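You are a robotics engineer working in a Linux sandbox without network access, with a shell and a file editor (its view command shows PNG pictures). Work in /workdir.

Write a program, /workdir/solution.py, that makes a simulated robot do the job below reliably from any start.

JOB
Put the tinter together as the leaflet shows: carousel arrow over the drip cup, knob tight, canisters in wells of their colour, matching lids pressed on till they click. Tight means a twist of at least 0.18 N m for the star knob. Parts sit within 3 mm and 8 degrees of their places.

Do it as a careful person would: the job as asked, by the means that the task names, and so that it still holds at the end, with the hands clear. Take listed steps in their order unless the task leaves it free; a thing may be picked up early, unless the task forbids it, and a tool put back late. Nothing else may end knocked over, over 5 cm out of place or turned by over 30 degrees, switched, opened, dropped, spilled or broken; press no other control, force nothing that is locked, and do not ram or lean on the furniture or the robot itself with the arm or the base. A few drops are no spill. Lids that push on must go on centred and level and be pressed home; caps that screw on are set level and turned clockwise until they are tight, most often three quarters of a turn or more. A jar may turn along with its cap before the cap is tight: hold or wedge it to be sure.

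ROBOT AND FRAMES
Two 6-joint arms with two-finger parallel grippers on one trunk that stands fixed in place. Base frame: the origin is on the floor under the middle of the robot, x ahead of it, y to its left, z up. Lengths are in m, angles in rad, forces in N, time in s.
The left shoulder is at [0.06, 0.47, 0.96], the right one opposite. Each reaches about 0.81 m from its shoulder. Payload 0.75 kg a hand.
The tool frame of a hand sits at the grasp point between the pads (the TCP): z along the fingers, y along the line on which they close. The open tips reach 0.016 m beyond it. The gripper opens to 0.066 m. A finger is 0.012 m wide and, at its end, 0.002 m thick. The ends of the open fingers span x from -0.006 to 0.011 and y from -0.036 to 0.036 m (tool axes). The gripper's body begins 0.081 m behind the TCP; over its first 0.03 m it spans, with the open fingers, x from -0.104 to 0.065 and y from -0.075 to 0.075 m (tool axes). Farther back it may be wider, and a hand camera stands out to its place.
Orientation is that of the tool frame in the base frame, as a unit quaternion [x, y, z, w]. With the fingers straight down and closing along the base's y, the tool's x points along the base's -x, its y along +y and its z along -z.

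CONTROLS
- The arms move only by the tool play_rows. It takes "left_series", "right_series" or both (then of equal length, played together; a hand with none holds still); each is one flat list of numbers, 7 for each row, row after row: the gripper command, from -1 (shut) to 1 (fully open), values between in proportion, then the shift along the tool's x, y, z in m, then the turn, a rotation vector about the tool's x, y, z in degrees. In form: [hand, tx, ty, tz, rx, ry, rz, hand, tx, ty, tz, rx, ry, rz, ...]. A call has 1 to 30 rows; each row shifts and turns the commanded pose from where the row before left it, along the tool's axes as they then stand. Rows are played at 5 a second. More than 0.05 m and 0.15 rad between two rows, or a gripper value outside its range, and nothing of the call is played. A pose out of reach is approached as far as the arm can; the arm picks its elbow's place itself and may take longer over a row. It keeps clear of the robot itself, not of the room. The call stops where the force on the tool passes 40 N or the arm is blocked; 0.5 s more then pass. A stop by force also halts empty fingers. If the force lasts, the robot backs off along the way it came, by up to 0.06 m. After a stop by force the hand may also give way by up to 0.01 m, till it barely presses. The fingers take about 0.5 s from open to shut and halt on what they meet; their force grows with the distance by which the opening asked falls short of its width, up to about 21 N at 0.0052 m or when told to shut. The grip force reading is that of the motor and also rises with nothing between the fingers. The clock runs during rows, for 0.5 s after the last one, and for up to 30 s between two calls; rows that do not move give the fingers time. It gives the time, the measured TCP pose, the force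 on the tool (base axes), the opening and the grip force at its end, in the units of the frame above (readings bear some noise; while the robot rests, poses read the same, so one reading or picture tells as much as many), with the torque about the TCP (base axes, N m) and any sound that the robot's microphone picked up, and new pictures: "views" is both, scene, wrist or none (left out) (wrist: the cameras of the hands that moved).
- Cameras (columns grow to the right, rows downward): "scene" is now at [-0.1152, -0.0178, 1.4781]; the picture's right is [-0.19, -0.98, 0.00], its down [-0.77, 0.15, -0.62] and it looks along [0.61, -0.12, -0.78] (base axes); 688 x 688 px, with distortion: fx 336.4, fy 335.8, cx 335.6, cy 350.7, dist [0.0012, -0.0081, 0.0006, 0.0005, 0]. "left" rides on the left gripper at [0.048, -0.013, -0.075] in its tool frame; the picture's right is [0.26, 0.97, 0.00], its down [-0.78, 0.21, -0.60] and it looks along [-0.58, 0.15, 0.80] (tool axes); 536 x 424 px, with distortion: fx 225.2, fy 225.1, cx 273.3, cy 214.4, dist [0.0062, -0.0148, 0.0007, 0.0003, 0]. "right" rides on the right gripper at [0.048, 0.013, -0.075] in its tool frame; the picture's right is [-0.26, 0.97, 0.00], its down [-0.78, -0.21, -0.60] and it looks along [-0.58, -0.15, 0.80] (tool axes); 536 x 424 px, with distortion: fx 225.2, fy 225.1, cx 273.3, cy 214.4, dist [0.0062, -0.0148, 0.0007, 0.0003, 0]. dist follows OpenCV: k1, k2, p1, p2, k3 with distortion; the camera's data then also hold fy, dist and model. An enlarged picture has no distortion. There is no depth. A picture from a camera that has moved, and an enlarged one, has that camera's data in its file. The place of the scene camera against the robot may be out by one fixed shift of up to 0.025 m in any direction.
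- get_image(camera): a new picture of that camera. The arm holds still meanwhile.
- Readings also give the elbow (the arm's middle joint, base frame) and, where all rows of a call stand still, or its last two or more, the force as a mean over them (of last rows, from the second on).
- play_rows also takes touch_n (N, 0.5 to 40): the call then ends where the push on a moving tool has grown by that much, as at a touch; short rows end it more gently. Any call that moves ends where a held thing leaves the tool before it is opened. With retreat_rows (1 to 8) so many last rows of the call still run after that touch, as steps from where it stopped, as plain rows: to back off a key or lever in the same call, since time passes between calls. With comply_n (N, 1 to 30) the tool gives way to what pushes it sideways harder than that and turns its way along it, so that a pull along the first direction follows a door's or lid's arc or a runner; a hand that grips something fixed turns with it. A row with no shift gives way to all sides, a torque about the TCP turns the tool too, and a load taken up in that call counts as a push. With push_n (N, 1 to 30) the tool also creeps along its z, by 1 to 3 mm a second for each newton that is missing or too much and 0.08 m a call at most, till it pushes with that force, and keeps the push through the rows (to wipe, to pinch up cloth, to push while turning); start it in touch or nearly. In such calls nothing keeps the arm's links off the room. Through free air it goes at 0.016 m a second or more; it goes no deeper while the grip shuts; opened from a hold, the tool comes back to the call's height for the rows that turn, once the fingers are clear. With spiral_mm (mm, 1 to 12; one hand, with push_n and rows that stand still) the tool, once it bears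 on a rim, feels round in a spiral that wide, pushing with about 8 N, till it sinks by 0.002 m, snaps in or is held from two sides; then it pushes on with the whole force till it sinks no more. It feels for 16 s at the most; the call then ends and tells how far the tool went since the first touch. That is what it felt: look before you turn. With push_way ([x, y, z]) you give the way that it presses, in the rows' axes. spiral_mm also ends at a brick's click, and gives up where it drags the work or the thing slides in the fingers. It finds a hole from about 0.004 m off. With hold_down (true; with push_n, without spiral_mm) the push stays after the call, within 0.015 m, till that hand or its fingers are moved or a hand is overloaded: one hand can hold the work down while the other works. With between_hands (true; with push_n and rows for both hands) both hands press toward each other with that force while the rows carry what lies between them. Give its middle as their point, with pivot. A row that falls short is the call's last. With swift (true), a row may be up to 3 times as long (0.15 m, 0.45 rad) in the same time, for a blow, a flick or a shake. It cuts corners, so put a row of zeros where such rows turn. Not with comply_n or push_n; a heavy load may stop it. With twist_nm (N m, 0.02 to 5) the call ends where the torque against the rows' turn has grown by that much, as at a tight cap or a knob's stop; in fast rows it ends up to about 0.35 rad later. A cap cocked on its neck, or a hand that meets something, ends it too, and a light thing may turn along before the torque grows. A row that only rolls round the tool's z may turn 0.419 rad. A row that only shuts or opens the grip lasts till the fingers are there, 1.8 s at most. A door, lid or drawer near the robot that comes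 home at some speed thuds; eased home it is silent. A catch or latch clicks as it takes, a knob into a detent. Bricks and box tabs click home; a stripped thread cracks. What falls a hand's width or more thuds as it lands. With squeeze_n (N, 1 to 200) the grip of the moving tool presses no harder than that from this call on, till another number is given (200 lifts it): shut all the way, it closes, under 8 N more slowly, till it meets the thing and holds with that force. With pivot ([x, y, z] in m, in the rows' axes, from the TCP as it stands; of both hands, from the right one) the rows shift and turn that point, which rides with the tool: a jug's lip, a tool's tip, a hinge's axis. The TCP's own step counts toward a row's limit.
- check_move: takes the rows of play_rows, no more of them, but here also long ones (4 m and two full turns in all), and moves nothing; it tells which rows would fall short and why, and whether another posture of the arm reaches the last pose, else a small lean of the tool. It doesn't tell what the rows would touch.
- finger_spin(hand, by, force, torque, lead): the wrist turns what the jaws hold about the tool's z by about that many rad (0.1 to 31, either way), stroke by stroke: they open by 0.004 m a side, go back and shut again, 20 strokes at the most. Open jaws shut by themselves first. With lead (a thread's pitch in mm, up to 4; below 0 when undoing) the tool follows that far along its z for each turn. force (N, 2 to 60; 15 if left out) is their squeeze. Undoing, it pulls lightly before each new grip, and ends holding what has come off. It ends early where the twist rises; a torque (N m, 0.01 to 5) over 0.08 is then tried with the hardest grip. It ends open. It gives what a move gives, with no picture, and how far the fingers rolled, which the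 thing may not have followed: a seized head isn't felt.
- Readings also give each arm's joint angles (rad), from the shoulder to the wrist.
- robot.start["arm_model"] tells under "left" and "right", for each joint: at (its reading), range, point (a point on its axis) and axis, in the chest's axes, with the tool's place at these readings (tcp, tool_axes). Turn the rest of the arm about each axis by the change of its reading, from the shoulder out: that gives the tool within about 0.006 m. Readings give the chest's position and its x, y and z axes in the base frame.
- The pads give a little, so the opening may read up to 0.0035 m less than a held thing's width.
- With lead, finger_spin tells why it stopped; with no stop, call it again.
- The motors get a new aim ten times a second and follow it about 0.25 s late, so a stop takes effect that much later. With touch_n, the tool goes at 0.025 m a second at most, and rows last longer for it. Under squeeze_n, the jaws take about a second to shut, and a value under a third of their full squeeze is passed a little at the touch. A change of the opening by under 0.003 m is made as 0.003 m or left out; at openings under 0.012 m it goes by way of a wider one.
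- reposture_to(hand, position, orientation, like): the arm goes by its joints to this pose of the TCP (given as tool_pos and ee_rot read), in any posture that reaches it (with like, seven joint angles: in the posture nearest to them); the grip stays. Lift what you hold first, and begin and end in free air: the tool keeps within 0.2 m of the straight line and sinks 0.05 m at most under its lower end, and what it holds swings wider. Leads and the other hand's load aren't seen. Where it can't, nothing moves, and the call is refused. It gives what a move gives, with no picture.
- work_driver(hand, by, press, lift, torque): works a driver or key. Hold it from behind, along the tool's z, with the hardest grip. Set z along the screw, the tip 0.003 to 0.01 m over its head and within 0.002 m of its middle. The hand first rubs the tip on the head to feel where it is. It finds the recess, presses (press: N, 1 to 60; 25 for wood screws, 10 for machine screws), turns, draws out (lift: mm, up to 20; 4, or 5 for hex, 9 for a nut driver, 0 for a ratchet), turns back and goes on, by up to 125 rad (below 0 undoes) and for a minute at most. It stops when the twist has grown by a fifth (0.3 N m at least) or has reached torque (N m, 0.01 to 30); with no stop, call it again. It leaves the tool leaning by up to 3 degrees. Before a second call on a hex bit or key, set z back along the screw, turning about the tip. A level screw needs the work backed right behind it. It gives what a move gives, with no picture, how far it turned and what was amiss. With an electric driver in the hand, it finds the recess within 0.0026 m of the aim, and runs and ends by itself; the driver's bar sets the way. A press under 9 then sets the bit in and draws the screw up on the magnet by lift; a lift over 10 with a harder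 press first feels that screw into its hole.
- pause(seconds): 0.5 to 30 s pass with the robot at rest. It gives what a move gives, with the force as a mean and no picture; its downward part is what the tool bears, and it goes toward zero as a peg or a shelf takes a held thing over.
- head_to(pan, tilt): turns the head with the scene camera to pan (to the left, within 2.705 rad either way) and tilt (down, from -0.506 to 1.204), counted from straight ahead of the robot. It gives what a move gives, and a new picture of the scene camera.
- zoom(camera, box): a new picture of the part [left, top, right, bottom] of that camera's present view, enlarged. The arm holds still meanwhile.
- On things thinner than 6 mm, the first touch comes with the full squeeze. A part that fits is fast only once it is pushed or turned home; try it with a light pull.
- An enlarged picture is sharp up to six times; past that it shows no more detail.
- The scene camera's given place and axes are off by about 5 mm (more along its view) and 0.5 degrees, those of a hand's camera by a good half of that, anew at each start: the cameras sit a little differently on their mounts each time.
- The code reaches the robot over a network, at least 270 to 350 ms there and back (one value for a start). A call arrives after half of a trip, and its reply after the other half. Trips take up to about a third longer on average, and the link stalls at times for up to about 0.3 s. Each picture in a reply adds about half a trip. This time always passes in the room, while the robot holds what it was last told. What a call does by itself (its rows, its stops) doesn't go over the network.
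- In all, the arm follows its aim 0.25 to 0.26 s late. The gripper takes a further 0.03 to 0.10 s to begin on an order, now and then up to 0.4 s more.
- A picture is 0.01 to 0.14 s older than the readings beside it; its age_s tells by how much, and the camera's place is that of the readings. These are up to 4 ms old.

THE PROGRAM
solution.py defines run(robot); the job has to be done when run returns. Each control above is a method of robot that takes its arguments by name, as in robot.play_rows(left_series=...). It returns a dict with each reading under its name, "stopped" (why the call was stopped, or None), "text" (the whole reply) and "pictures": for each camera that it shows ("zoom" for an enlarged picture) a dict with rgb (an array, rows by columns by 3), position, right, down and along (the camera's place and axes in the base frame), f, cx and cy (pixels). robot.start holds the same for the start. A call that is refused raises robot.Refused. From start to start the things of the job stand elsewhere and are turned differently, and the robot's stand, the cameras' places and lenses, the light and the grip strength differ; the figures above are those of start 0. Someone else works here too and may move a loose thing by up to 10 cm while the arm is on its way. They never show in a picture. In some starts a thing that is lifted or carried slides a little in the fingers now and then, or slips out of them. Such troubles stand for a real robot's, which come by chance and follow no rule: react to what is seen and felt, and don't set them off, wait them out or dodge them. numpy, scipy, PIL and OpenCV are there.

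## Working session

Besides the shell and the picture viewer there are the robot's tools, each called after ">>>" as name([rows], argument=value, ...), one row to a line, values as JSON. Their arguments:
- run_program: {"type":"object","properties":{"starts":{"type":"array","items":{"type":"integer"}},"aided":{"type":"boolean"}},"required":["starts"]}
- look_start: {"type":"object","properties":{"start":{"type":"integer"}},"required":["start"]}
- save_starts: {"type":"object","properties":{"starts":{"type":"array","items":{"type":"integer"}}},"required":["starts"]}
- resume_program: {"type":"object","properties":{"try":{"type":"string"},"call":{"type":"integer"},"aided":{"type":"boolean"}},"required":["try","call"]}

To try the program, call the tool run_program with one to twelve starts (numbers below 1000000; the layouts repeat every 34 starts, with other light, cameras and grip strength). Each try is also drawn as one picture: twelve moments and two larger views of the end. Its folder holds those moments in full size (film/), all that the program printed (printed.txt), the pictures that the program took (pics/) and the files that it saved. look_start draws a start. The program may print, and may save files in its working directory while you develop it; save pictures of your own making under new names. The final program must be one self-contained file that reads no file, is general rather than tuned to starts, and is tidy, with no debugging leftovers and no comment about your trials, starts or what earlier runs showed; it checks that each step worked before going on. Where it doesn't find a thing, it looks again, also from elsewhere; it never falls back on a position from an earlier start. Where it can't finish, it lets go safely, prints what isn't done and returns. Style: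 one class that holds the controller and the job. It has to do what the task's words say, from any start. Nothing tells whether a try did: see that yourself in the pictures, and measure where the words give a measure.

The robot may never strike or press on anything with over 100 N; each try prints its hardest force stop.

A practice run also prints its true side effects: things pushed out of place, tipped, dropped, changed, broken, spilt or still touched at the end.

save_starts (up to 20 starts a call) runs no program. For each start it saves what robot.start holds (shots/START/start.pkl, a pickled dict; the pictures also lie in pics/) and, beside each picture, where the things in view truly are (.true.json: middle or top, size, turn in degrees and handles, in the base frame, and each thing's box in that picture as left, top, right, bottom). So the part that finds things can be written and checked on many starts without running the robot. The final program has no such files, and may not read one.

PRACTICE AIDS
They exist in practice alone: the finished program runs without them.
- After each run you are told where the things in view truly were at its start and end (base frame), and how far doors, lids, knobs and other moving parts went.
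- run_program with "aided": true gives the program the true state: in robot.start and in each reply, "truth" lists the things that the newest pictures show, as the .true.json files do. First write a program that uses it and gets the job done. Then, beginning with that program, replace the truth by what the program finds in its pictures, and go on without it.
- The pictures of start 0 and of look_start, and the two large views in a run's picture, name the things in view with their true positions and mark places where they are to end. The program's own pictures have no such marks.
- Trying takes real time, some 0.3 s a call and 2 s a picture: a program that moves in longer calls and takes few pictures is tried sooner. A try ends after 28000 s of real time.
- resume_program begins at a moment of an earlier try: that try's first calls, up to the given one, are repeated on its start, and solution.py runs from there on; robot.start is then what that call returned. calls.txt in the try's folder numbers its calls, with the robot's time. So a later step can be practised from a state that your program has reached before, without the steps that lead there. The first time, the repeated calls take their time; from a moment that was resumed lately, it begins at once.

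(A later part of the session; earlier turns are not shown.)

View /tmp/m.jpg

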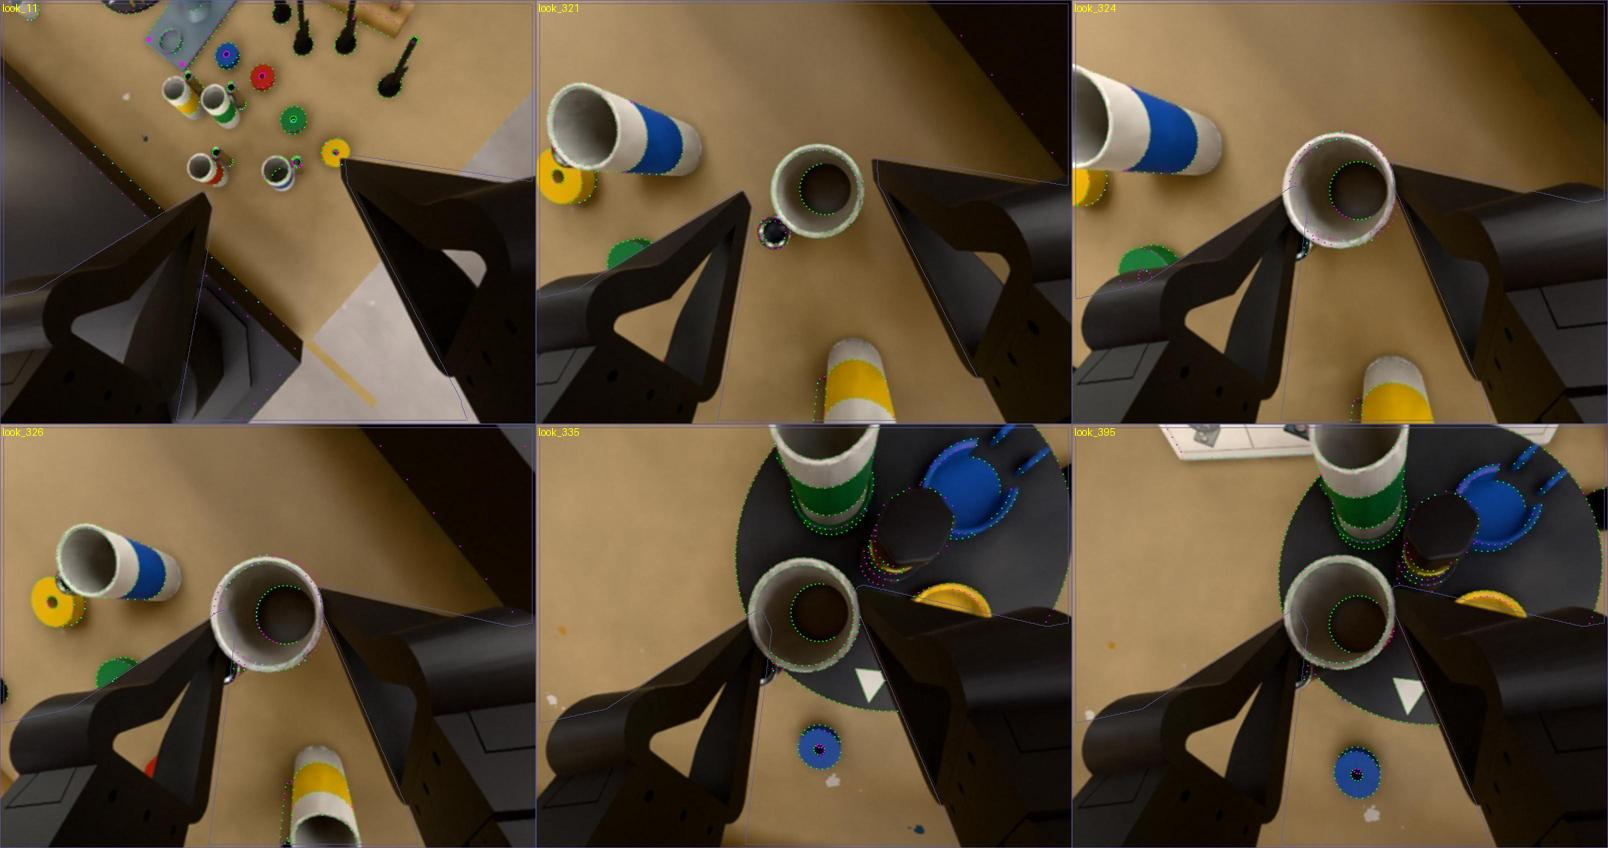

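```bash
cd /workdir && ls && cat dev/cfg.json && cat solution.py && wc -l src/*.py final.py
```

```text
dev
final.py
pics
runs
shots
solution.py
src
start0
tools
{"until":20}
exec(open('/workdir/dev/harness.py').read())
def run(robot): (run_tests if "tests" in open("/workdir/dev/cfg.json").read() else run_steps)(robot)
   113 src/a_head.py
   171 src/b_shapes.py
   285 src/c_vision.py
   266 src/d_search.py
   149 src/e_arm.py
   160 src/f_plan.py
   372 src/g_robot.py
   522 src/h_job.py
  2006 final.py
  4044 total
```

```bash
cd /workdir && cat src/a_head.py src/b_shapes.py
```

```text
"""Assembles the carousel tinter.

The scene camera maps the table by fitting edge models of the parts to its pictures. Each part is
taken with a leaning hand whose camera looks straight down past the fingers; that camera measures
the held part against its seat, so the arm's own errors drop out.
"""
from contextlib import suppress
from itertools import combinations, islice, product
from types import SimpleNamespace as Record

import cv2
import numpy as np
from scipy.linalg import block_diag
from scipy.ndimage import distance_transform_edt
from scipy.spatial import ConvexHull
from scipy.spatial.transform import Rotation

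MM = 1e-3
DEG = np.pi / 180
TABLE_Z, TABLE_HALF_WIDTH = 0.74, 0.6
UP = np.array([0.0, 0.0, 1.0])
HEADINGS = np.arange(0, 360, 10) * DEG


# ---------------------------------------------------------------- poses

def pose(position=(0, 0, 0), turn=None):
    """4 x 4 pose from a position and a rotation matrix."""
    out = np.eye(4)
    out[:3, 3] = position
    if turn is not None:
        out[:3, :3] = turn
    return out


def rotation(vector):
    return cv2.Rodrigues(np.asarray(vector, float))[0]


def about_y(angle):
    c, s = np.cos(angle), np.sin(angle)
    return np.array([[c, 0, s], [0, 1, 0], [-s, 0, c]])


def about_z(angle):
    c, s = np.cos(angle), np.sin(angle)
    return np.array([[c, -s, 0], [s, c, 0], [0, 0, 1]])


def rotation_vector(matrix):
    return Rotation.from_matrix(matrix[:3, :3]).as_rotvec()


def upright(position, yaw=0.0):
    return pose(position, about_z(yaw))


def inverse(frame):
    return pose(-frame[:3, :3].T @ frame[:3, 3], frame[:3, :3].T)


def carry(frame, points):
    return np.asarray(points) @ frame[:3, :3].T + frame[:3, 3]


def nudged(frame, step, pivot=None):
    """The pose turned by step[3:] about the pivot (its own origin by default), shifted by step[:3]."""
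    pivot = frame[:3, 3] if pivot is None else pivot
    turn = rotation(step[3:])
    return pose(pivot + turn @ (frame[:3, 3] - pivot) + step[:3], turn @ frame[:3, :3])


def shifted(frame, shift):
    return pose(frame[:3, 3] + shift, frame[:3, :3])


def spun(frame, angle):
    """The pose turned about its own z."""
    return frame @ upright([0, 0, 0], angle)


def step_between(start, goal):
    """The step for which nudged(start, step) is the goal."""
    return np.r_[goal[:3, 3] - start[:3, 3], rotation_vector(goal[:3, :3] @ start[:3, :3].T)]


def stands(frame):
    return frame[2, 2] > 0.9


def lies(frame):
    return abs(frame[2, 2]) < 0.5


def roll_of(frame):
    """How far a lying frame is rolled about its z from where its x points down."""
    return np.arctan2(frame[2, 1], -frame[2, 0])


def wrapped(angle, period=2 * np.pi):
    return (angle + period / 2) % period - period / 2


def spread(x, y, z, roll, pitch, yaw, axes=np.eye(3), lever=np.zeros(3)):
    """Root of a pose's covariance, from standard deviations in mm and degrees along the axes.

    The lever leads from the point about which it may turn to its origin."""
    root = block_diag(axes, axes) * [x * MM, y * MM, z * MM, roll * DEG, pitch * DEG, yaw * DEG]
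    root[:3] += np.cross(root[3:].T, lever).T
    return root


FIXED = spread(0, 0, 0, 0, 0, 0)

# ---------------------------------------------------------------- shapes of the parts (mm)

PAINT = {
    'table': (176, 147, 102), 'base': (108, 124, 130), 'disc': (47, 46, 46), 'black': (26, 20, 15),
    'white': (236, 228, 212), 'orange': (243, 118, 28), 'brass': (185, 140, 22), 'steel': (150, 145, 140),
    'rod': (136, 110, 66), 'wood': (190, 148, 80), 'screw': (100, 88, 82), 'bore': (10, 9, 9),
    'shaded': (155, 144, 120), 'mirror': (98, 76, 40), 'paper': (215, 210, 195),
    'red': (192, 30, 12), 'green': (28, 124, 54), 'blue': (18, 80, 168), 'yellow': (242, 188, 12)}
WELL_ANGLES = {'green': 45 * DEG, 'red': 135 * DEG, 'blue': -45 * DEG, 'yellow': -135 * DEG}
TURN_PERIOD = {'canister': 360 * DEG, 'stirrer': 180 * DEG, 'knob': 60 * DEG}
WELL_RADIUS, BARREL_OFFSET, RING_OFFSET = 60.0, 36.0, -90.0


def lathe(*profile, at=(0, 0), gap=(0, 0)):
    """A turned solid. Each (radius, height, paint, shade) also colours the face up to the next one;
    gap is the direction and half width of a sector that is left out."""
    return 'lathe', profile, at, gap


def prism(corners, bottom, top, paint, shade=0.7):
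    """A convex upright prism, corners anticlockwise; shade is that of its sides."""
    return 'prism', np.array(corners, float), (bottom, top), (paint, shade)


def block(corners, paint):
    """The convex solid round these corners."""
    return 'block', np.array(corners, float), None, paint


def oblong(x0, x1, y0, y1, angle=0.0):
    return np.array([(x0, y0), (x1, y0), (x1, y1), (x0, y1)]) @ rotation(UP * angle)[:2, :2].T


def shape(*solids):
    """Tables of faces and edges, in metres, for ray casting and edge matching."""
    faces, colours, circles, prisms, lines = [], [], [], [], []
    for kind, outline, where, more in solids:
        if kind == 'lathe':
            sector = [np.cos(more[0]), np.sin(more[0]), np.cos(more[1]) if more[1] else 2.0]
            circles += [[*np.array([*where, r, z]) * MM, *sector] for r, z, *_ in outline if r]
            for (r0, z0, paint, shade), (r1, z1, *_) in zip(outline, outline[1:]):
                faces.append([*np.array([*where, r0, z0, r1, z1]) * MM, *sector])
                colours.append(np.array(PAINT[paint]) * shade)
            continue
        if kind == 'block':
            hull = ConvexHull(outline * MM)
            prisms.append((hull.equations[:, :3], -hull.equations[:, 3], np.tile(PAINT[more], (hull.nsimplex, 1))))
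            lines += [outline[list(pair)] * MM for pair in {p for s in hull.simplices for p in combinations(sorted(s), 2)}]
            continue
        low, high = (np.c_[outline, np.full(len(outline), z)] * MM for z in where)
        normals = np.cross(np.roll(low, -1, 0) - low, UP)
        normals = np.vstack([normals / np.linalg.norm(normals, axis=1)[:, None], UP, -UP])
        offsets = np.sum(normals * np.vstack([low, high[0], low[0]]), 1)
        prisms.append((normals, offsets, np.outer([more[1]] * len(low) + [1, more[1]], PAINT[more[0]])))
        lines += list(zip(high, np.roll(high, -1, 0)))
        if where[1] - where[0] > 1:
            lines += list(zip(low, np.roll(low, -1, 0))) + list(zip(low, high))
    circles, lines = np.array(circles).reshape(-1, 7), np.array(lines).reshape(-1, 2, 3)
    rims = np.vstack([circles[:, [0, 1, 3]] + np.outer(circles[:, 2], way) for way in ((1, 1, 0), (-1, -1, 0))])
    extent = np.vstack([rims, lines.reshape(-1, 3)])
    low, high = extent.min(0), extent.max(0)
    return Record(faces=np.array(faces).reshape(-1, 9), colours=np.array(colours).reshape(-1, 3), circles=circles,
                  prisms=prisms, lines=lines, middle=(low + high) / 2, half=(high - low) / 2,
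                  reach=np.linalg.norm(high - low) / 2)


def carousel_solids():
    yield lathe((0, 0, 'disc', .6), (114, 0, 'disc', .55), (114, 6, 'disc', 1), (18, 6, 'disc', .55),
                (18, 34, 'disc', 1.1), (8.4, 34, 'bore', 1), (8.4, 0))
    yield prism([(-82, 13.3), (-108, 0), (-82, -13.3)], 6, 6.2, 'white')
    for paint, angle in WELL_ANGLES.items():
        at = WELL_RADIUS * np.array([np.cos(angle), np.sin(angle)])
        yield lathe((27, 6, paint, .7), (27, 17, paint, 1), (23.3, 17, paint, .7), (23.3, 6), at=at, gap=(angle, 42 * DEG))
        yield lathe((23.3, 6.4, paint, .85), (0, 6.4), at=at)
        for y0, y1 in ((11, 13.8), (-13.8, -11)):
            yield prism(oblong(90, 103, y0, y1, angle), 6, 17, paint, 0.85)


def base_solids():
    yield prism(oblong(-124.7, 69.8, -64.8, 64.8), 0, 6, 'base', 0.8)
    yield lathe((32, 6, 'base', 1.1), (22.6, 22, 'base', .85), (22.6, 64, 'base', .6), (45, 64, 'base', .9),
                (45, 70, 'base', 1), (8, 70, 'bore', 2), (8, 105.8, 'bore', 2), (6, 108, 'bore', 2),
                (3.8, 108, 'bore', 2), (3.8, 125, 'shaded', 1), (0, 125))
    yield lathe((26.7, 6, 'base', .65), (26.7, 12.7, 'base', 1.12), (23.2, 12.7, 'base', .65), (23.2, 8, 'base', 1), (0, 8), at=(RING_OFFSET, 0))
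    yield lathe((3.5, 70, 'steel', .55), (3.5, 76.6, 'steel', 1.3), (0, 76.6), at=(-33, 0))
    for at in oblong(-113, 59, -53, 53):
        yield lathe((3.6, 6.3, 'screw', 1), (0, 6.3), at=at)


def canister_solids(paint, foot, barrel):
    yield lathe((0, 0, foot, .85), (23, 0, foot, 1), (23, 25.6, paint, .8), (23, 57.4, 'white', .88),
                (23, 73.8, 'white', 1), (20.4, 73.8, 'shaded', .65), (20.4, 4, 'shaded', .17), (0, 4))
    yield lathe((0, 0, barrel, 1), (9.8, 0, barrel, 1), (9.8, 58, 'steel', 1), (6.9, 58, 'bore', 1), (6.9, 3, 'bore', 1),
                (0, 3), at=(BARREL_OFFSET, 0))


FINGER = np.array([(-1, 0, 16.8), (8.9, 0, 16.8), (8.9, 2, 16.8), (-1, 2, 16.8), (20.2, 25.7, -39), (19, 5.4, -36),
                   (-26.2, 7, -54), (-26.2, 28, -54)])
KNUCKLE = np.array([(19, 5, -36), (20.2, 26, -39), (28, 27, -46), (28, 5, -46), (28, 29, -68), (28, 4, -68),
                    (-26.2, 6.5, -54), (-26.2, 4, -68), (-26.2, 29, -68)])
LID = [(6.1, 3, .6), (9.1, 0, 1), (18.5, 0, .6), (19.8, 2.5, .6), (19.8, 6, .65), (24, 6, .7), (24, 16, 1), (6.1, 16, .4), (6.1, 3, .4)]
STAR = [(16.3 * np.cos(a * DEG), 16.3 * np.sin(a * DEG)) for k in range(0, 360, 60) for a in (k - 7, k + 7)]
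SHAPES = {
    'base': shape(*base_solids()),
    'carousel': shape(*carousel_solids()),
    'cup': shape(lathe((0, 0, 'white', 1), (22.8, 0, 'white', .85), (22.8, 32, 'white', 1), (20.4, 32, 'white', .55),
                       (20.4, 4.5, 'white', .35), (0, 4.5))),
    'spacer': shape(lathe((8.3, 0, 'brass', .5), (15, 0, 'brass', .6), (15, 9, 'brass', 1), (8.3, 9, 'brass', .25),
                          (8.3, 0.2, 'table', .25), (0, 0.2))),
    'knob': shape(lathe((0, 0, 'black', 1), (12.4, 0, 'black', 1), (12.4, 16)), prism(STAR, 16, 27.4, 'black', 1)),
    'stirrer': shape(lathe((0, 0, 'black', 1), (19.4, 0, 'black', 1), (19.4, 4.4, 'black', 1), (5, 4.4, 'black', 1),
                           (5, 105, 'black', 1), (2.5, 108, 'black', 1), (0, 108)),
                     prism(oblong(-16.6, 16.6, -1.5, 1.5), 4.4, 44, 'black', 1)),
    'plunger': shape(lathe((0, 0, 'rod', 1), (6.4, 0, 'rod', 1), (6.4, 88.5, 'orange', .7), (9.4, 88.5, 'orange', .9),
                           (9.4, 104.2, 'orange', 1), (7.7, 106, 'orange', 1), (0, 106))),
    'finger': shape(block(FINGER, 'black')),
    'other finger': shape(block(FINGER * [1, -1, 1], 'black')),
    'leaflet': shape(block([(x, y, z) for y in (-210, 210) for x, z in ((0, 0), (151, 264), (156, 261), (5, 0))], 'paper')),
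    'trunk': shape(prism(oblong(-200, 176, -600, 600), 770, 835, 'disc')),
    'rack': shape(prism(oblong(-18, 18, -102.4, 102.4), 0, 30, 'wood', 0.7))}
for _paint in WELL_ANGLES:
    SHAPES[_paint + ' canister'] = shape(*canister_solids(_paint, 'shaded', 'mirror'))
    SHAPES[f'fallen {_paint} canister'] = shape(*canister_solids(_paint, 'white', 'screw'))
    SHAPES[_paint + ' lid'] = shape(lathe(*((r, z, _paint, shade) for r, z, shade in LID)))
    SHAPES[f'fallen {_paint} lid'] = shape(lathe(*((r, z, _paint, 0.8) for r, z, _ in LID)))


def handling(height, width, mouths, period=None, weight=0.2, blinding=False, room=16):
    """How a kind of part is taken (mm, N): the height and width at which it is gripped, the heights over its seat at
    which it has to enter something, the turn after which it looks the same to the fingers (None if it is round),
    whether it fills the hand camera's view, and how much wider than it the fingers open."""
    return Record(height=height * MM, width=width * MM, opening=(width + room) * MM, mouths=np.array(mouths) * MM,
                  period=period, weight=weight, blinding=blinding)


HANDLING = {
    'cup': handling(22, 45.6, [4.7]), 'carousel': handling(26, 36, [55, 36, 6.6], 360 * DEG, weight=3.7, blinding=True),
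    'spacer': handling(9, 30, [21, 4]), 'knob': handling(22, 31.6, [4.6]),
    'canister': handling(69, 46, [10.6], 360 * DEG, weight=0.7), 'stirrer': handling(97, 10, [70]),
    'lid': handling(11, 48, [41, 2.6]), 'plunger': handling(97, 18.8, [55])}
SPARE_GRIPS = {'stirrer': [55 * MM], 'canister': [40 * MM, 14 * MM]}
EMPTY_HAND = Record(handling=handling(9.5, 0, [], room=0))


def body(name, frame):
    """A thing on the map; its own token makes it equal to itself alone."""
    thing = Record(token=object(), name=name, kind=name.split()[-1], seat=None, fast=False, seen=0, support=0.0,
                   score=0.0, missed=False, excused=False)
    settle(thing, frame)
    return thing


def settle(thing, frame):
    """Gives a thing its pose, with the looks that go with it and its usual grip."""
    thing.pose, thing.handling = frame, HANDLING.get(thing.kind)
    thing.shape = SHAPES.get(thing.name if stands(frame) else 'fallen ' + thing.name, SHAPES[thing.name])


def lying(foot, middle, slope=0.0, roll=0.0):
    """A part on its side: the height of its foot and the way to its middle (mm), its axis' slope and its roll about that."""
    return pose(np.array([-middle, 0, foot]) * MM, about_y((90 - slope) * DEG) @ about_z(roll * DEG))


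def flipped(height):
    return pose(height * MM * UP, about_y(np.pi))


FALLEN = {'cup': [lying(22.8, 16), flipped(32)], 'spacer': [lying(15, 4.5)], 'knob': [lying(12.3, 14, 8), flipped(27.4)],
          'canister': [lying(23, 37, roll=68.5), lying(23, 37, roll=-68.5), flipped(73.8)], 'lid': [lying(24, 8), flipped(16)],
          'stirrer': [lying(19.8, 54, -8.2, 50), lying(19.4, 54, 1.5, 50)], 'plunger': [lying(6.4, 53, 1.9)]}
```

```bash
cd /workdir && cat src/c_vision.py
```

```text
# ---------------------------------------------------------------- edge matching

def view_of(picture):
    """An undistorted picture with its pinhole data and the camera's pose as the robot gives it."""
    focal = np.array([picture['f'], picture.get('fy', picture['f'])])
    centre = np.array([picture['cx'], picture['cy']])
    rgb = np.ascontiguousarray(picture['rgb'])
    blind = np.zeros(rgb.shape[:2], np.uint8)
    if picture.get('dist') is not None:
        lens = np.array([[focal[0], 0, centre[0]], [0, focal[1], centre[1]], [0, 0, 1]])
        dist = np.array(picture['dist'], float)
        rgb = cv2.undistort(rgb, lens, dist)
        blind = (cv2.undistort(blind + 255, lens, dist) < 250).astype(np.uint8)
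    blind[[0, -1]] = blind[:, [0, -1]] = 1
    axes = np.column_stack([picture['right'], picture['down'], picture['along']])
    return Record(rgb=cv2.GaussianBlur(rgb.astype(np.float32), (0, 0), 0.6), focal=focal, centre=centre, slopes={},
                  blind=cv2.dilate(blind, np.ones((7, 7), np.uint8)),
                  given=pose(picture['position'], Rotation.from_matrix(axes).as_matrix()))


def project(view, camera, points):
    local = carry(inverse(camera), points)
    return local[..., :2] / np.maximum(local[..., 2:], 1e-4) * view.focal + view.centre


def rays(view, camera, pixels):
    """Unit directions through the pixels."""
    flat = (np.asarray(pixels, float) - view.centre) / view.focal
    ways = np.concatenate([flat, np.ones_like(flat[..., :1])], -1) @ camera[:3, :3].T
    return ways / np.linalg.norm(ways, axis=-1, keepdims=True)


def mask_fingers(view, mount, width, pieces=(FINGER, KNUCKLE), margin=0.8 * MM):
    """Marks as blind what the fingers hide from the camera at this mount."""
    for piece in pieces:
        for side in (1, -1):
            corners = (piece * MM + [0, width / 2, 0]) * [1, side, 1]
            hull = cv2.convexHull(np.clip(project(view, mount, corners), -2e4, 2e4).astype(np.int32))
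            cv2.fillConvexPoly(view.blind, hull, 1)
            cv2.polylines(view.blind, [hull], True, 1, int(4 + 20 * margin * view.focal[0]))


def tone(rgb):
    """Colour on a scale where differences don't depend on exposure or colour cast."""
    return np.log(np.asarray(rgb, np.float32) + 25)


def cast_on_shape(form, origin, ways):
    """Distance and colour of the first face that each ray meets."""
    depth, colour = np.full(len(ways), np.inf), np.zeros((len(ways), 3))
    rows = np.arange(len(ways))
    if len(form.faces):
        cx, cy, r0, z0, r1, z1, gap_x, gap_y, gap_cos = form.faces.T
        ox, oy, oz = origin[0] - cx, origin[1] - cy, origin[2] - z0
        dx, dy, dz = ways.T[:, :, None]
        flat = z0 == z1
        slope = (r1 - r0) / np.where(flat, 1, z1 - z0)
        radius = r0 + slope * oz
        a, b = dx * dx + dy * dy - (slope * dz) ** 2, ox * dx + oy * dy - radius * slope * dz
        root = np.sqrt(b * b - a * (ox * ox + oy * oy - radius * radius))
        best = np.full(a.shape, np.inf)
        for t in ((-b - root) / a, (-b + root) / a):
            t = np.where(flat, -oz / dz, t)
            x, y = ox + t * dx, oy + t * dy
            r = np.hypot(x, y)
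            share = np.where(flat, (r - r0) / (r1 - r0), (oz + t * dz) / (z1 - z0))
            met = (t > 0) & (share >= 0) & (share <= 1) & (x * gap_x + y * gap_y <= gap_cos * r)
            best = np.where(met & (t < best), t, best)
        first = best.argmin(1)
        depth, colour = best[rows, first], form.colours[first]
    for normals, offsets, colours in form.prisms:
        rate = ways @ normals.T
        t = (offsets - normals @ origin) / rate
        enter = np.where(rate < 0, t, -np.inf)
        first = enter.argmax(1)
        enter = enter[rows, first]
        met = (enter > 0) & (enter < np.where(rate > 0, t, np.inf).min(1)) & (enter < depth)
        depth[met], colour[met] = enter[met], colours[first[met]]
    return depth, colour


def cast(bodies, origin, ways):
    """Distance, colour and index of the body (-1 for the table) that each ray meets first."""
    with np.errstate(all='ignore'):
        depth = np.where(ways[:, 2] < 0, (TABLE_Z - origin[2]) / ways[:, 2], 10.0) + 1e-4
        colour, owner = np.tile(np.array(PAINT['table'], float), (len(ways), 1)), np.full(len(ways), -1)
        for index, thing in enumerate(bodies):
            middle = carry(thing.pose, thing.shape.middle) - origin
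            near = np.flatnonzero(middle @ middle - (ways @ middle) ** 2 < thing.shape.reach ** 2)
            if len(near):
                t, paint = cast_on_shape(thing.shape, carry(inverse(thing.pose), origin), ways[near] @ thing.pose[:3, :3])
                first = t < depth[near]
                depth[near[first]], colour[near[first]], owner[near[first]] = t[first], paint[first], index
    return depth, colour, owner


def outline(form, eye, spacing):
    """Points and tangents along the edges and silhouettes of a shape, seen from eye in its own frame."""
    points, tangents = [], []
    for cx, cy, r, z, gap_x, gap_y, gap_cos in form.circles:
        angles = np.linspace(0, 2 * np.pi, int(np.clip(2 * np.pi * r / spacing, 12, 160)), endpoint=False)
        angles = angles[np.cos(angles) * gap_x + np.sin(angles) * gap_y < gap_cos - 0.03]
        c, s = np.cos(angles), np.sin(angles)
        points.append(np.c_[cx + r * c, cy + r * s, z + 0 * c])
        tangents.append(np.c_[-s, c, 0 * c])
    lines = list(form.lines)
    for cx, cy, r0, z0, r1, z1, gap_x, gap_y, gap_cos in form.faces[form.faces[:, 3] != form.faces[:, 5]]:
        cosine = (r0 + (r1 - r0) / (z1 - z0) * (eye[2] - z0)) / max(np.hypot(eye[0] - cx, eye[1] - cy), 1e-9)
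        if abs(cosine) < 1:
            for angle in np.arctan2(eye[1] - cy, eye[0] - cx) + np.array([1, -1]) * np.arccos(cosine):
                c, s = np.cos(angle), np.sin(angle)
                if c * gap_x + s * gap_y < gap_cos:
                    lines.append(np.array([[cx + r0 * c, cy + r0 * s, z0], [cx + r1 * c, cy + r1 * s, z1]]))
    for start, end in lines:
        length = np.linalg.norm(end - start)
        count = min(int(length * np.linalg.norm(np.cross(end - start, eye - start))
                        / (length * np.linalg.norm(eye - start)) / spacing), 40)
        points.append(start + np.outer((np.arange(count) + 1) / (count + 1), end - start))
        tangents.append(np.tile((end - start) / length, (count, 1)))
    return np.vstack(points), np.vstack(tangents)


def visible_edges(view, camera, bodies, wanted, pitch=5.0):
    """Edge samples of the wanted bodies that the view should show, with the change of tone across each.

    The lids may mirror the lamps; glossy is the change of tone where they do."""
    eye, (height, width) = camera[:3, 3], view.blind.shape
    found = []
    for index in wanted:
        thing = bodies[index]
        middle = carry(inverse(camera) @ thing.pose, thing.shape.middle)
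        bound = (np.maximum(view.centre, [width, height] - view.centre) / view.focal) * middle[2]
        if middle[2] < -thing.shape.reach or np.any(np.abs(middle[:2]) > bound + 2 * thing.shape.reach):
            continue
        local, tangents = outline(thing.shape, carry(inverse(thing.pose), eye), pitch * np.linalg.norm(middle) / view.focal[0])
        points = carry(thing.pose, local)
        pixels = project(view, camera, points)
        along = project(view, camera, points + 1e-4 * tangents @ thing.pose[:3, :3].T) - pixels
        keep = np.all((pixels > 0) & (pixels < [width - 1, height - 1]), 1) & ((points - eye) @ camera[:3, 2] > 0.02)
        keep[keep] = view.blind[pixels[keep, 1].astype(int), pixels[keep, 0].astype(int)] == 0
        normals = along[keep, ::-1] * [-1, 1] / np.linalg.norm(along[keep], axis=1)[:, None]
        found.append((np.full(keep.sum(), index), local[keep], points[keep], pixels[keep], normals))
    if not found:
        found = [(np.zeros(0, int), np.zeros((0, 3)), np.zeros((0, 3)), np.zeros((0, 2)), np.zeros((0, 2)))]
    owner, local, points, pixels, normals = (np.concatenate(column) for column in zip(*found))
    sides = pixels + np.array([-1.6, -0.15, 0.15, 1.6])[:, None, None] * normals
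    depth, colour, met = cast(bodies, eye, rays(view, camera, sides.reshape(-1, 2)))
    shiny = np.array([thing.kind == 'lid' for thing in bodies] + [False])[met, None]
    depth, tones = depth.reshape(4, -1), tone(colour).reshape(4, -1, 3)
    sheen = tone(np.where(shiny, 0.8 * colour + 50, colour)).reshape(4, -1, 3)
    distance = np.linalg.norm(points - eye, axis=1)
    change = tones[3] - tones[0]
    clean = np.linalg.norm(change - (tones[2] - tones[1]), axis=1) < 0.5 * np.linalg.norm(change, axis=1)
    keep = (depth[1:3].max(0) > distance - 0.7 * MM) & (np.abs(depth[1:3] - distance).min(0) < 4 * MM)
    keep &= (depth.min(0) > distance - 12 * MM) & clean & (np.linalg.norm(change, axis=1) > 0.25)
    return Record(owner=owner[keep], local=local[keep], points=points[keep], pixels=pixels[keep], normals=normals[keep],
                  change=change[keep], glossy=(sheen[3] - sheen[0])[keep])


def some(edges, chosen):
    return Record(**{name: column[chosen] for name, column in vars(edges).items()})


def likeness(seen, expected):
    """0 to 1: how well a change of tone agrees with the expected one; shadows make brightness count for less."""
    seen, expected = (change - 0.6 * change.mean(-1, keepdims=True) for change in (seen, expected))
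    size = np.linalg.norm(expected, axis=-1)
    along = np.sum(seen * expected, -1) / size
    agreement = np.clip(along / (np.linalg.norm(seen, axis=-1) + 0.01), 0, 1)
    return agreement ** 6 * np.clip(along / size / 0.5, 0, 1)


def edge_scores(view, pixels, normals, change, blur):
    """Mean likeness of the edges for each row of trial pixels (trials x edges x 2), on a blurred picture."""
    if blur not in view.slopes:
        soft = cv2.GaussianBlur(tone(view.rgb), (0, 0), blur)
        view.slopes[blur] = [cv2.Sobel(soft, cv2.CV_32F, k, 1 - k, scale=0.2 * np.hypot(blur, 1)) for k in (1, 0)]
    scores = []
    normals = np.broadcast_to(normals, pixels.shape).astype(np.float32)
    for part in np.array_split(np.arange(len(pixels)), len(pixels) // 4000 + 1):
        where = pixels[part].astype(np.float32)
        dx, dy = (cv2.remap(slope, where, None, cv2.INTER_NEAREST) for slope in view.slopes[blur])
        scores.append(likeness(dx * normals[part, :, :1] + dy * normals[part, :, 1:], change).mean(1))
    return np.concatenate(scores)


def image_motion(view, camera, points, pivot):
    """Pixel motion (points x 2 x 6) of the points when they are shifted and turned about the pivot."""
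    local = carry(inverse(camera), points)
    by_shift = np.zeros((len(points), 2, 3))
    by_shift[:, 0, 0] = by_shift[:, 1, 1] = 1
    by_shift[:, :, 2] = -local[:, :2] / local[:, 2:]
    by_shift = (by_shift * view.focal[:, None] / local[:, 2, None, None]) @ camera[:3, :3].T
    return np.concatenate([by_shift, np.cross((points - pivot)[:, None], by_shift)], 2)


def rough_step(view, camera, edges, pivot, doubt):
    """The step of these edges about the pivot that suits the picture best: a narrowing random search."""
    dice = np.random.default_rng(0)
    edges = some(edges, dice.permutation(len(edges.owner))[:220])
    if len(edges.owner) < 8:
        return np.zeros(6)
    motion = image_motion(view, camera, edges.points, pivot) @ doubt
    reach = np.median(np.linalg.norm(motion, axis=(1, 2)))
    trials = np.vstack([np.zeros(6), 1.3 * dice.standard_normal((1200, 6))])
    for narrowing in (0.4, 0.2, 0.1, 0):
        blur = float(np.clip(2 ** np.round(np.log2(reach * (narrowing + 0.05) * 0.5)), 1, 4))
        pixels = edges.pixels + np.einsum('nij,tj->tni', motion, trials, optimize=True)
        scores = edge_scores(view, pixels, edges.normals, edges.change, blur)
        best = trials[np.argsort(-scores * np.exp(-0.01 * np.sum(trials ** 2, 1)))[:10]]
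        trials = np.vstack([best, np.repeat(best, 50, 0) + narrowing * dice.standard_normal((500, 6))])
    return doubt @ best[0]


def match_edges(view, edges, reach):
    """For each sample, the offset along its normal to the likeliest edge in the picture, and its likeness."""
    if not len(edges.owner):
        return np.zeros(0), np.zeros(0)
    offsets = np.arange(-reach - 3, reach + 3.1, 0.5)
    across = edges.normals[:, None, ::-1] * [-1, 1]
    where = edges.pixels[:, None] + offsets[:, None] * edges.normals[:, None]
    profile = sum(cv2.remap(view.rgb, (where + k * across).astype(np.float32), None, cv2.INTER_LINEAR,
                            borderMode=cv2.BORDER_REPLICATE) for k in (-1.2, 0, 1.2)) / 3
    tones = tone(profile)
    like = np.maximum(*(likeness(tones[:, 10:-2] - tones[:, 2:-10], change[:, None]) for change in (edges.change, edges.glossy)))
    rise = np.sum((profile[:, 2:] - profile[:, :-2]) * edges.change[:, None], 2)
    before, here, after = rise[:, 4:-6], rise[:, 5:-5], rise[:, 6:-4]
    peak = (here >= before) & (here > after) & (here > 0)
    offsets = offsets[6:-6]
    strength = np.sqrt(np.abs(here) / (np.abs(here).max(1, keepdims=True) + 1e-6))
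    best = np.argmax(peak * like * strength / (1 + (offsets / reach) ** 2), 1)
    at = np.arange(len(best)), best
    bend = np.minimum(before[at] + after[at] - 2 * here[at], -1e-6)
    return offsets[best] + np.clip(0.25 * (before[at] - after[at]) / bend, -0.5, 0.5), like[at] * peak[at]


def fit(views, camera, camera_spread, bodies, spreads, reaches=(5, 3, 2)):
    """Refines the camera's pose and those of the bodies in spreads (index -> spread) on the views' edges.

    Bodies are changed in place and get .seen (edge samples) and .support (the share that matched).
    Returns the camera's pose and its covariance."""
    wanted = list(spreads)
    scale = block_diag(camera_spread, *spreads.values())
    starts, camera_start = [bodies[i].pose for i in wanted], camera
    state = np.zeros(len(scale))
    for reach in reaches:
        rows, gaps, likes, owners = [np.zeros((0, len(scale)))], [[]], [[]], [[]]
        for view in views:
            edges = visible_edges(view, camera, bodies, wanted)
            gap, like = match_edges(view, edges, reach)
            row = np.zeros((len(gap), len(scale)))
            row[:, :6] = -np.einsum('ni,nij->nj', edges.normals, image_motion(view, camera, edges.points, camera[:3, 3]))
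            for k, index in enumerate(wanted, 1):
                own = edges.owner == index
                motion = image_motion(view, camera, edges.points[own], bodies[index].pose[:3, 3])
                row[own, 6 * k:6 * k + 6] = np.einsum('ni,nij->nj', edges.normals[own], motion)
            for column, part in zip((rows, gaps, likes, owners), (row @ scale, gap, like, edges.owner)):
                column.append(part)
        rows, gaps, likes, owners = map(np.concatenate, (rows, gaps, likes, owners))
        step = np.zeros(len(scale))
        for width in np.geomspace(reach, max(0.2 * reach, 0.5), 6):
            weights = likes * (likes > 0.15) / (1 + ((gaps - rows @ step) / width) ** 2) ** 2
            system = (rows.T * weights) @ rows + np.eye(len(scale))
            step = np.linalg.solve(system, rows.T @ (weights * gaps) - state)
        state += step
        moves = (scale @ state).reshape(-1, 6)
        camera = nudged(camera_start, moves[0])
        for index, start, move in zip(wanted, starts, moves[1:]):
            bodies[index].pose = nudged(start, move)
    good = (np.abs(gaps - rows @ step) < 1.0) & (likes > 0.25)
    for index in wanted:
        own = owners == index
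        bodies[index].seen, bodies[index].support = own.sum(), good[own].sum() / max(own.sum(), 1)
    return camera, camera_spread @ np.linalg.inv(system)[:6, :6] @ camera_spread.T


def find_mount(view, mount, width):
    """The camera's true pose in the tool frame, from the outline of the fingers, and the share that matched."""
    aloft = pose([0, 0, 2], rotation([np.pi, 0, 0]))
    fingers = [body(name, aloft @ pose([0, side * width / 2, 0])) for name, side in (('finger', 1), ('other finger', -1))]
    mask_fingers(view, mount, width, [KNUCKLE], 3 * MM)
    camera, _ = fit([view], aloft @ mount, spread(2, 2, 2, .2, .2, .2), fingers, dict.fromkeys((0, 1), FIXED),
                    reaches=(12, 6, 3, 2))
    return inverse(aloft) @ camera, min(finger.support for finger in fingers)
```

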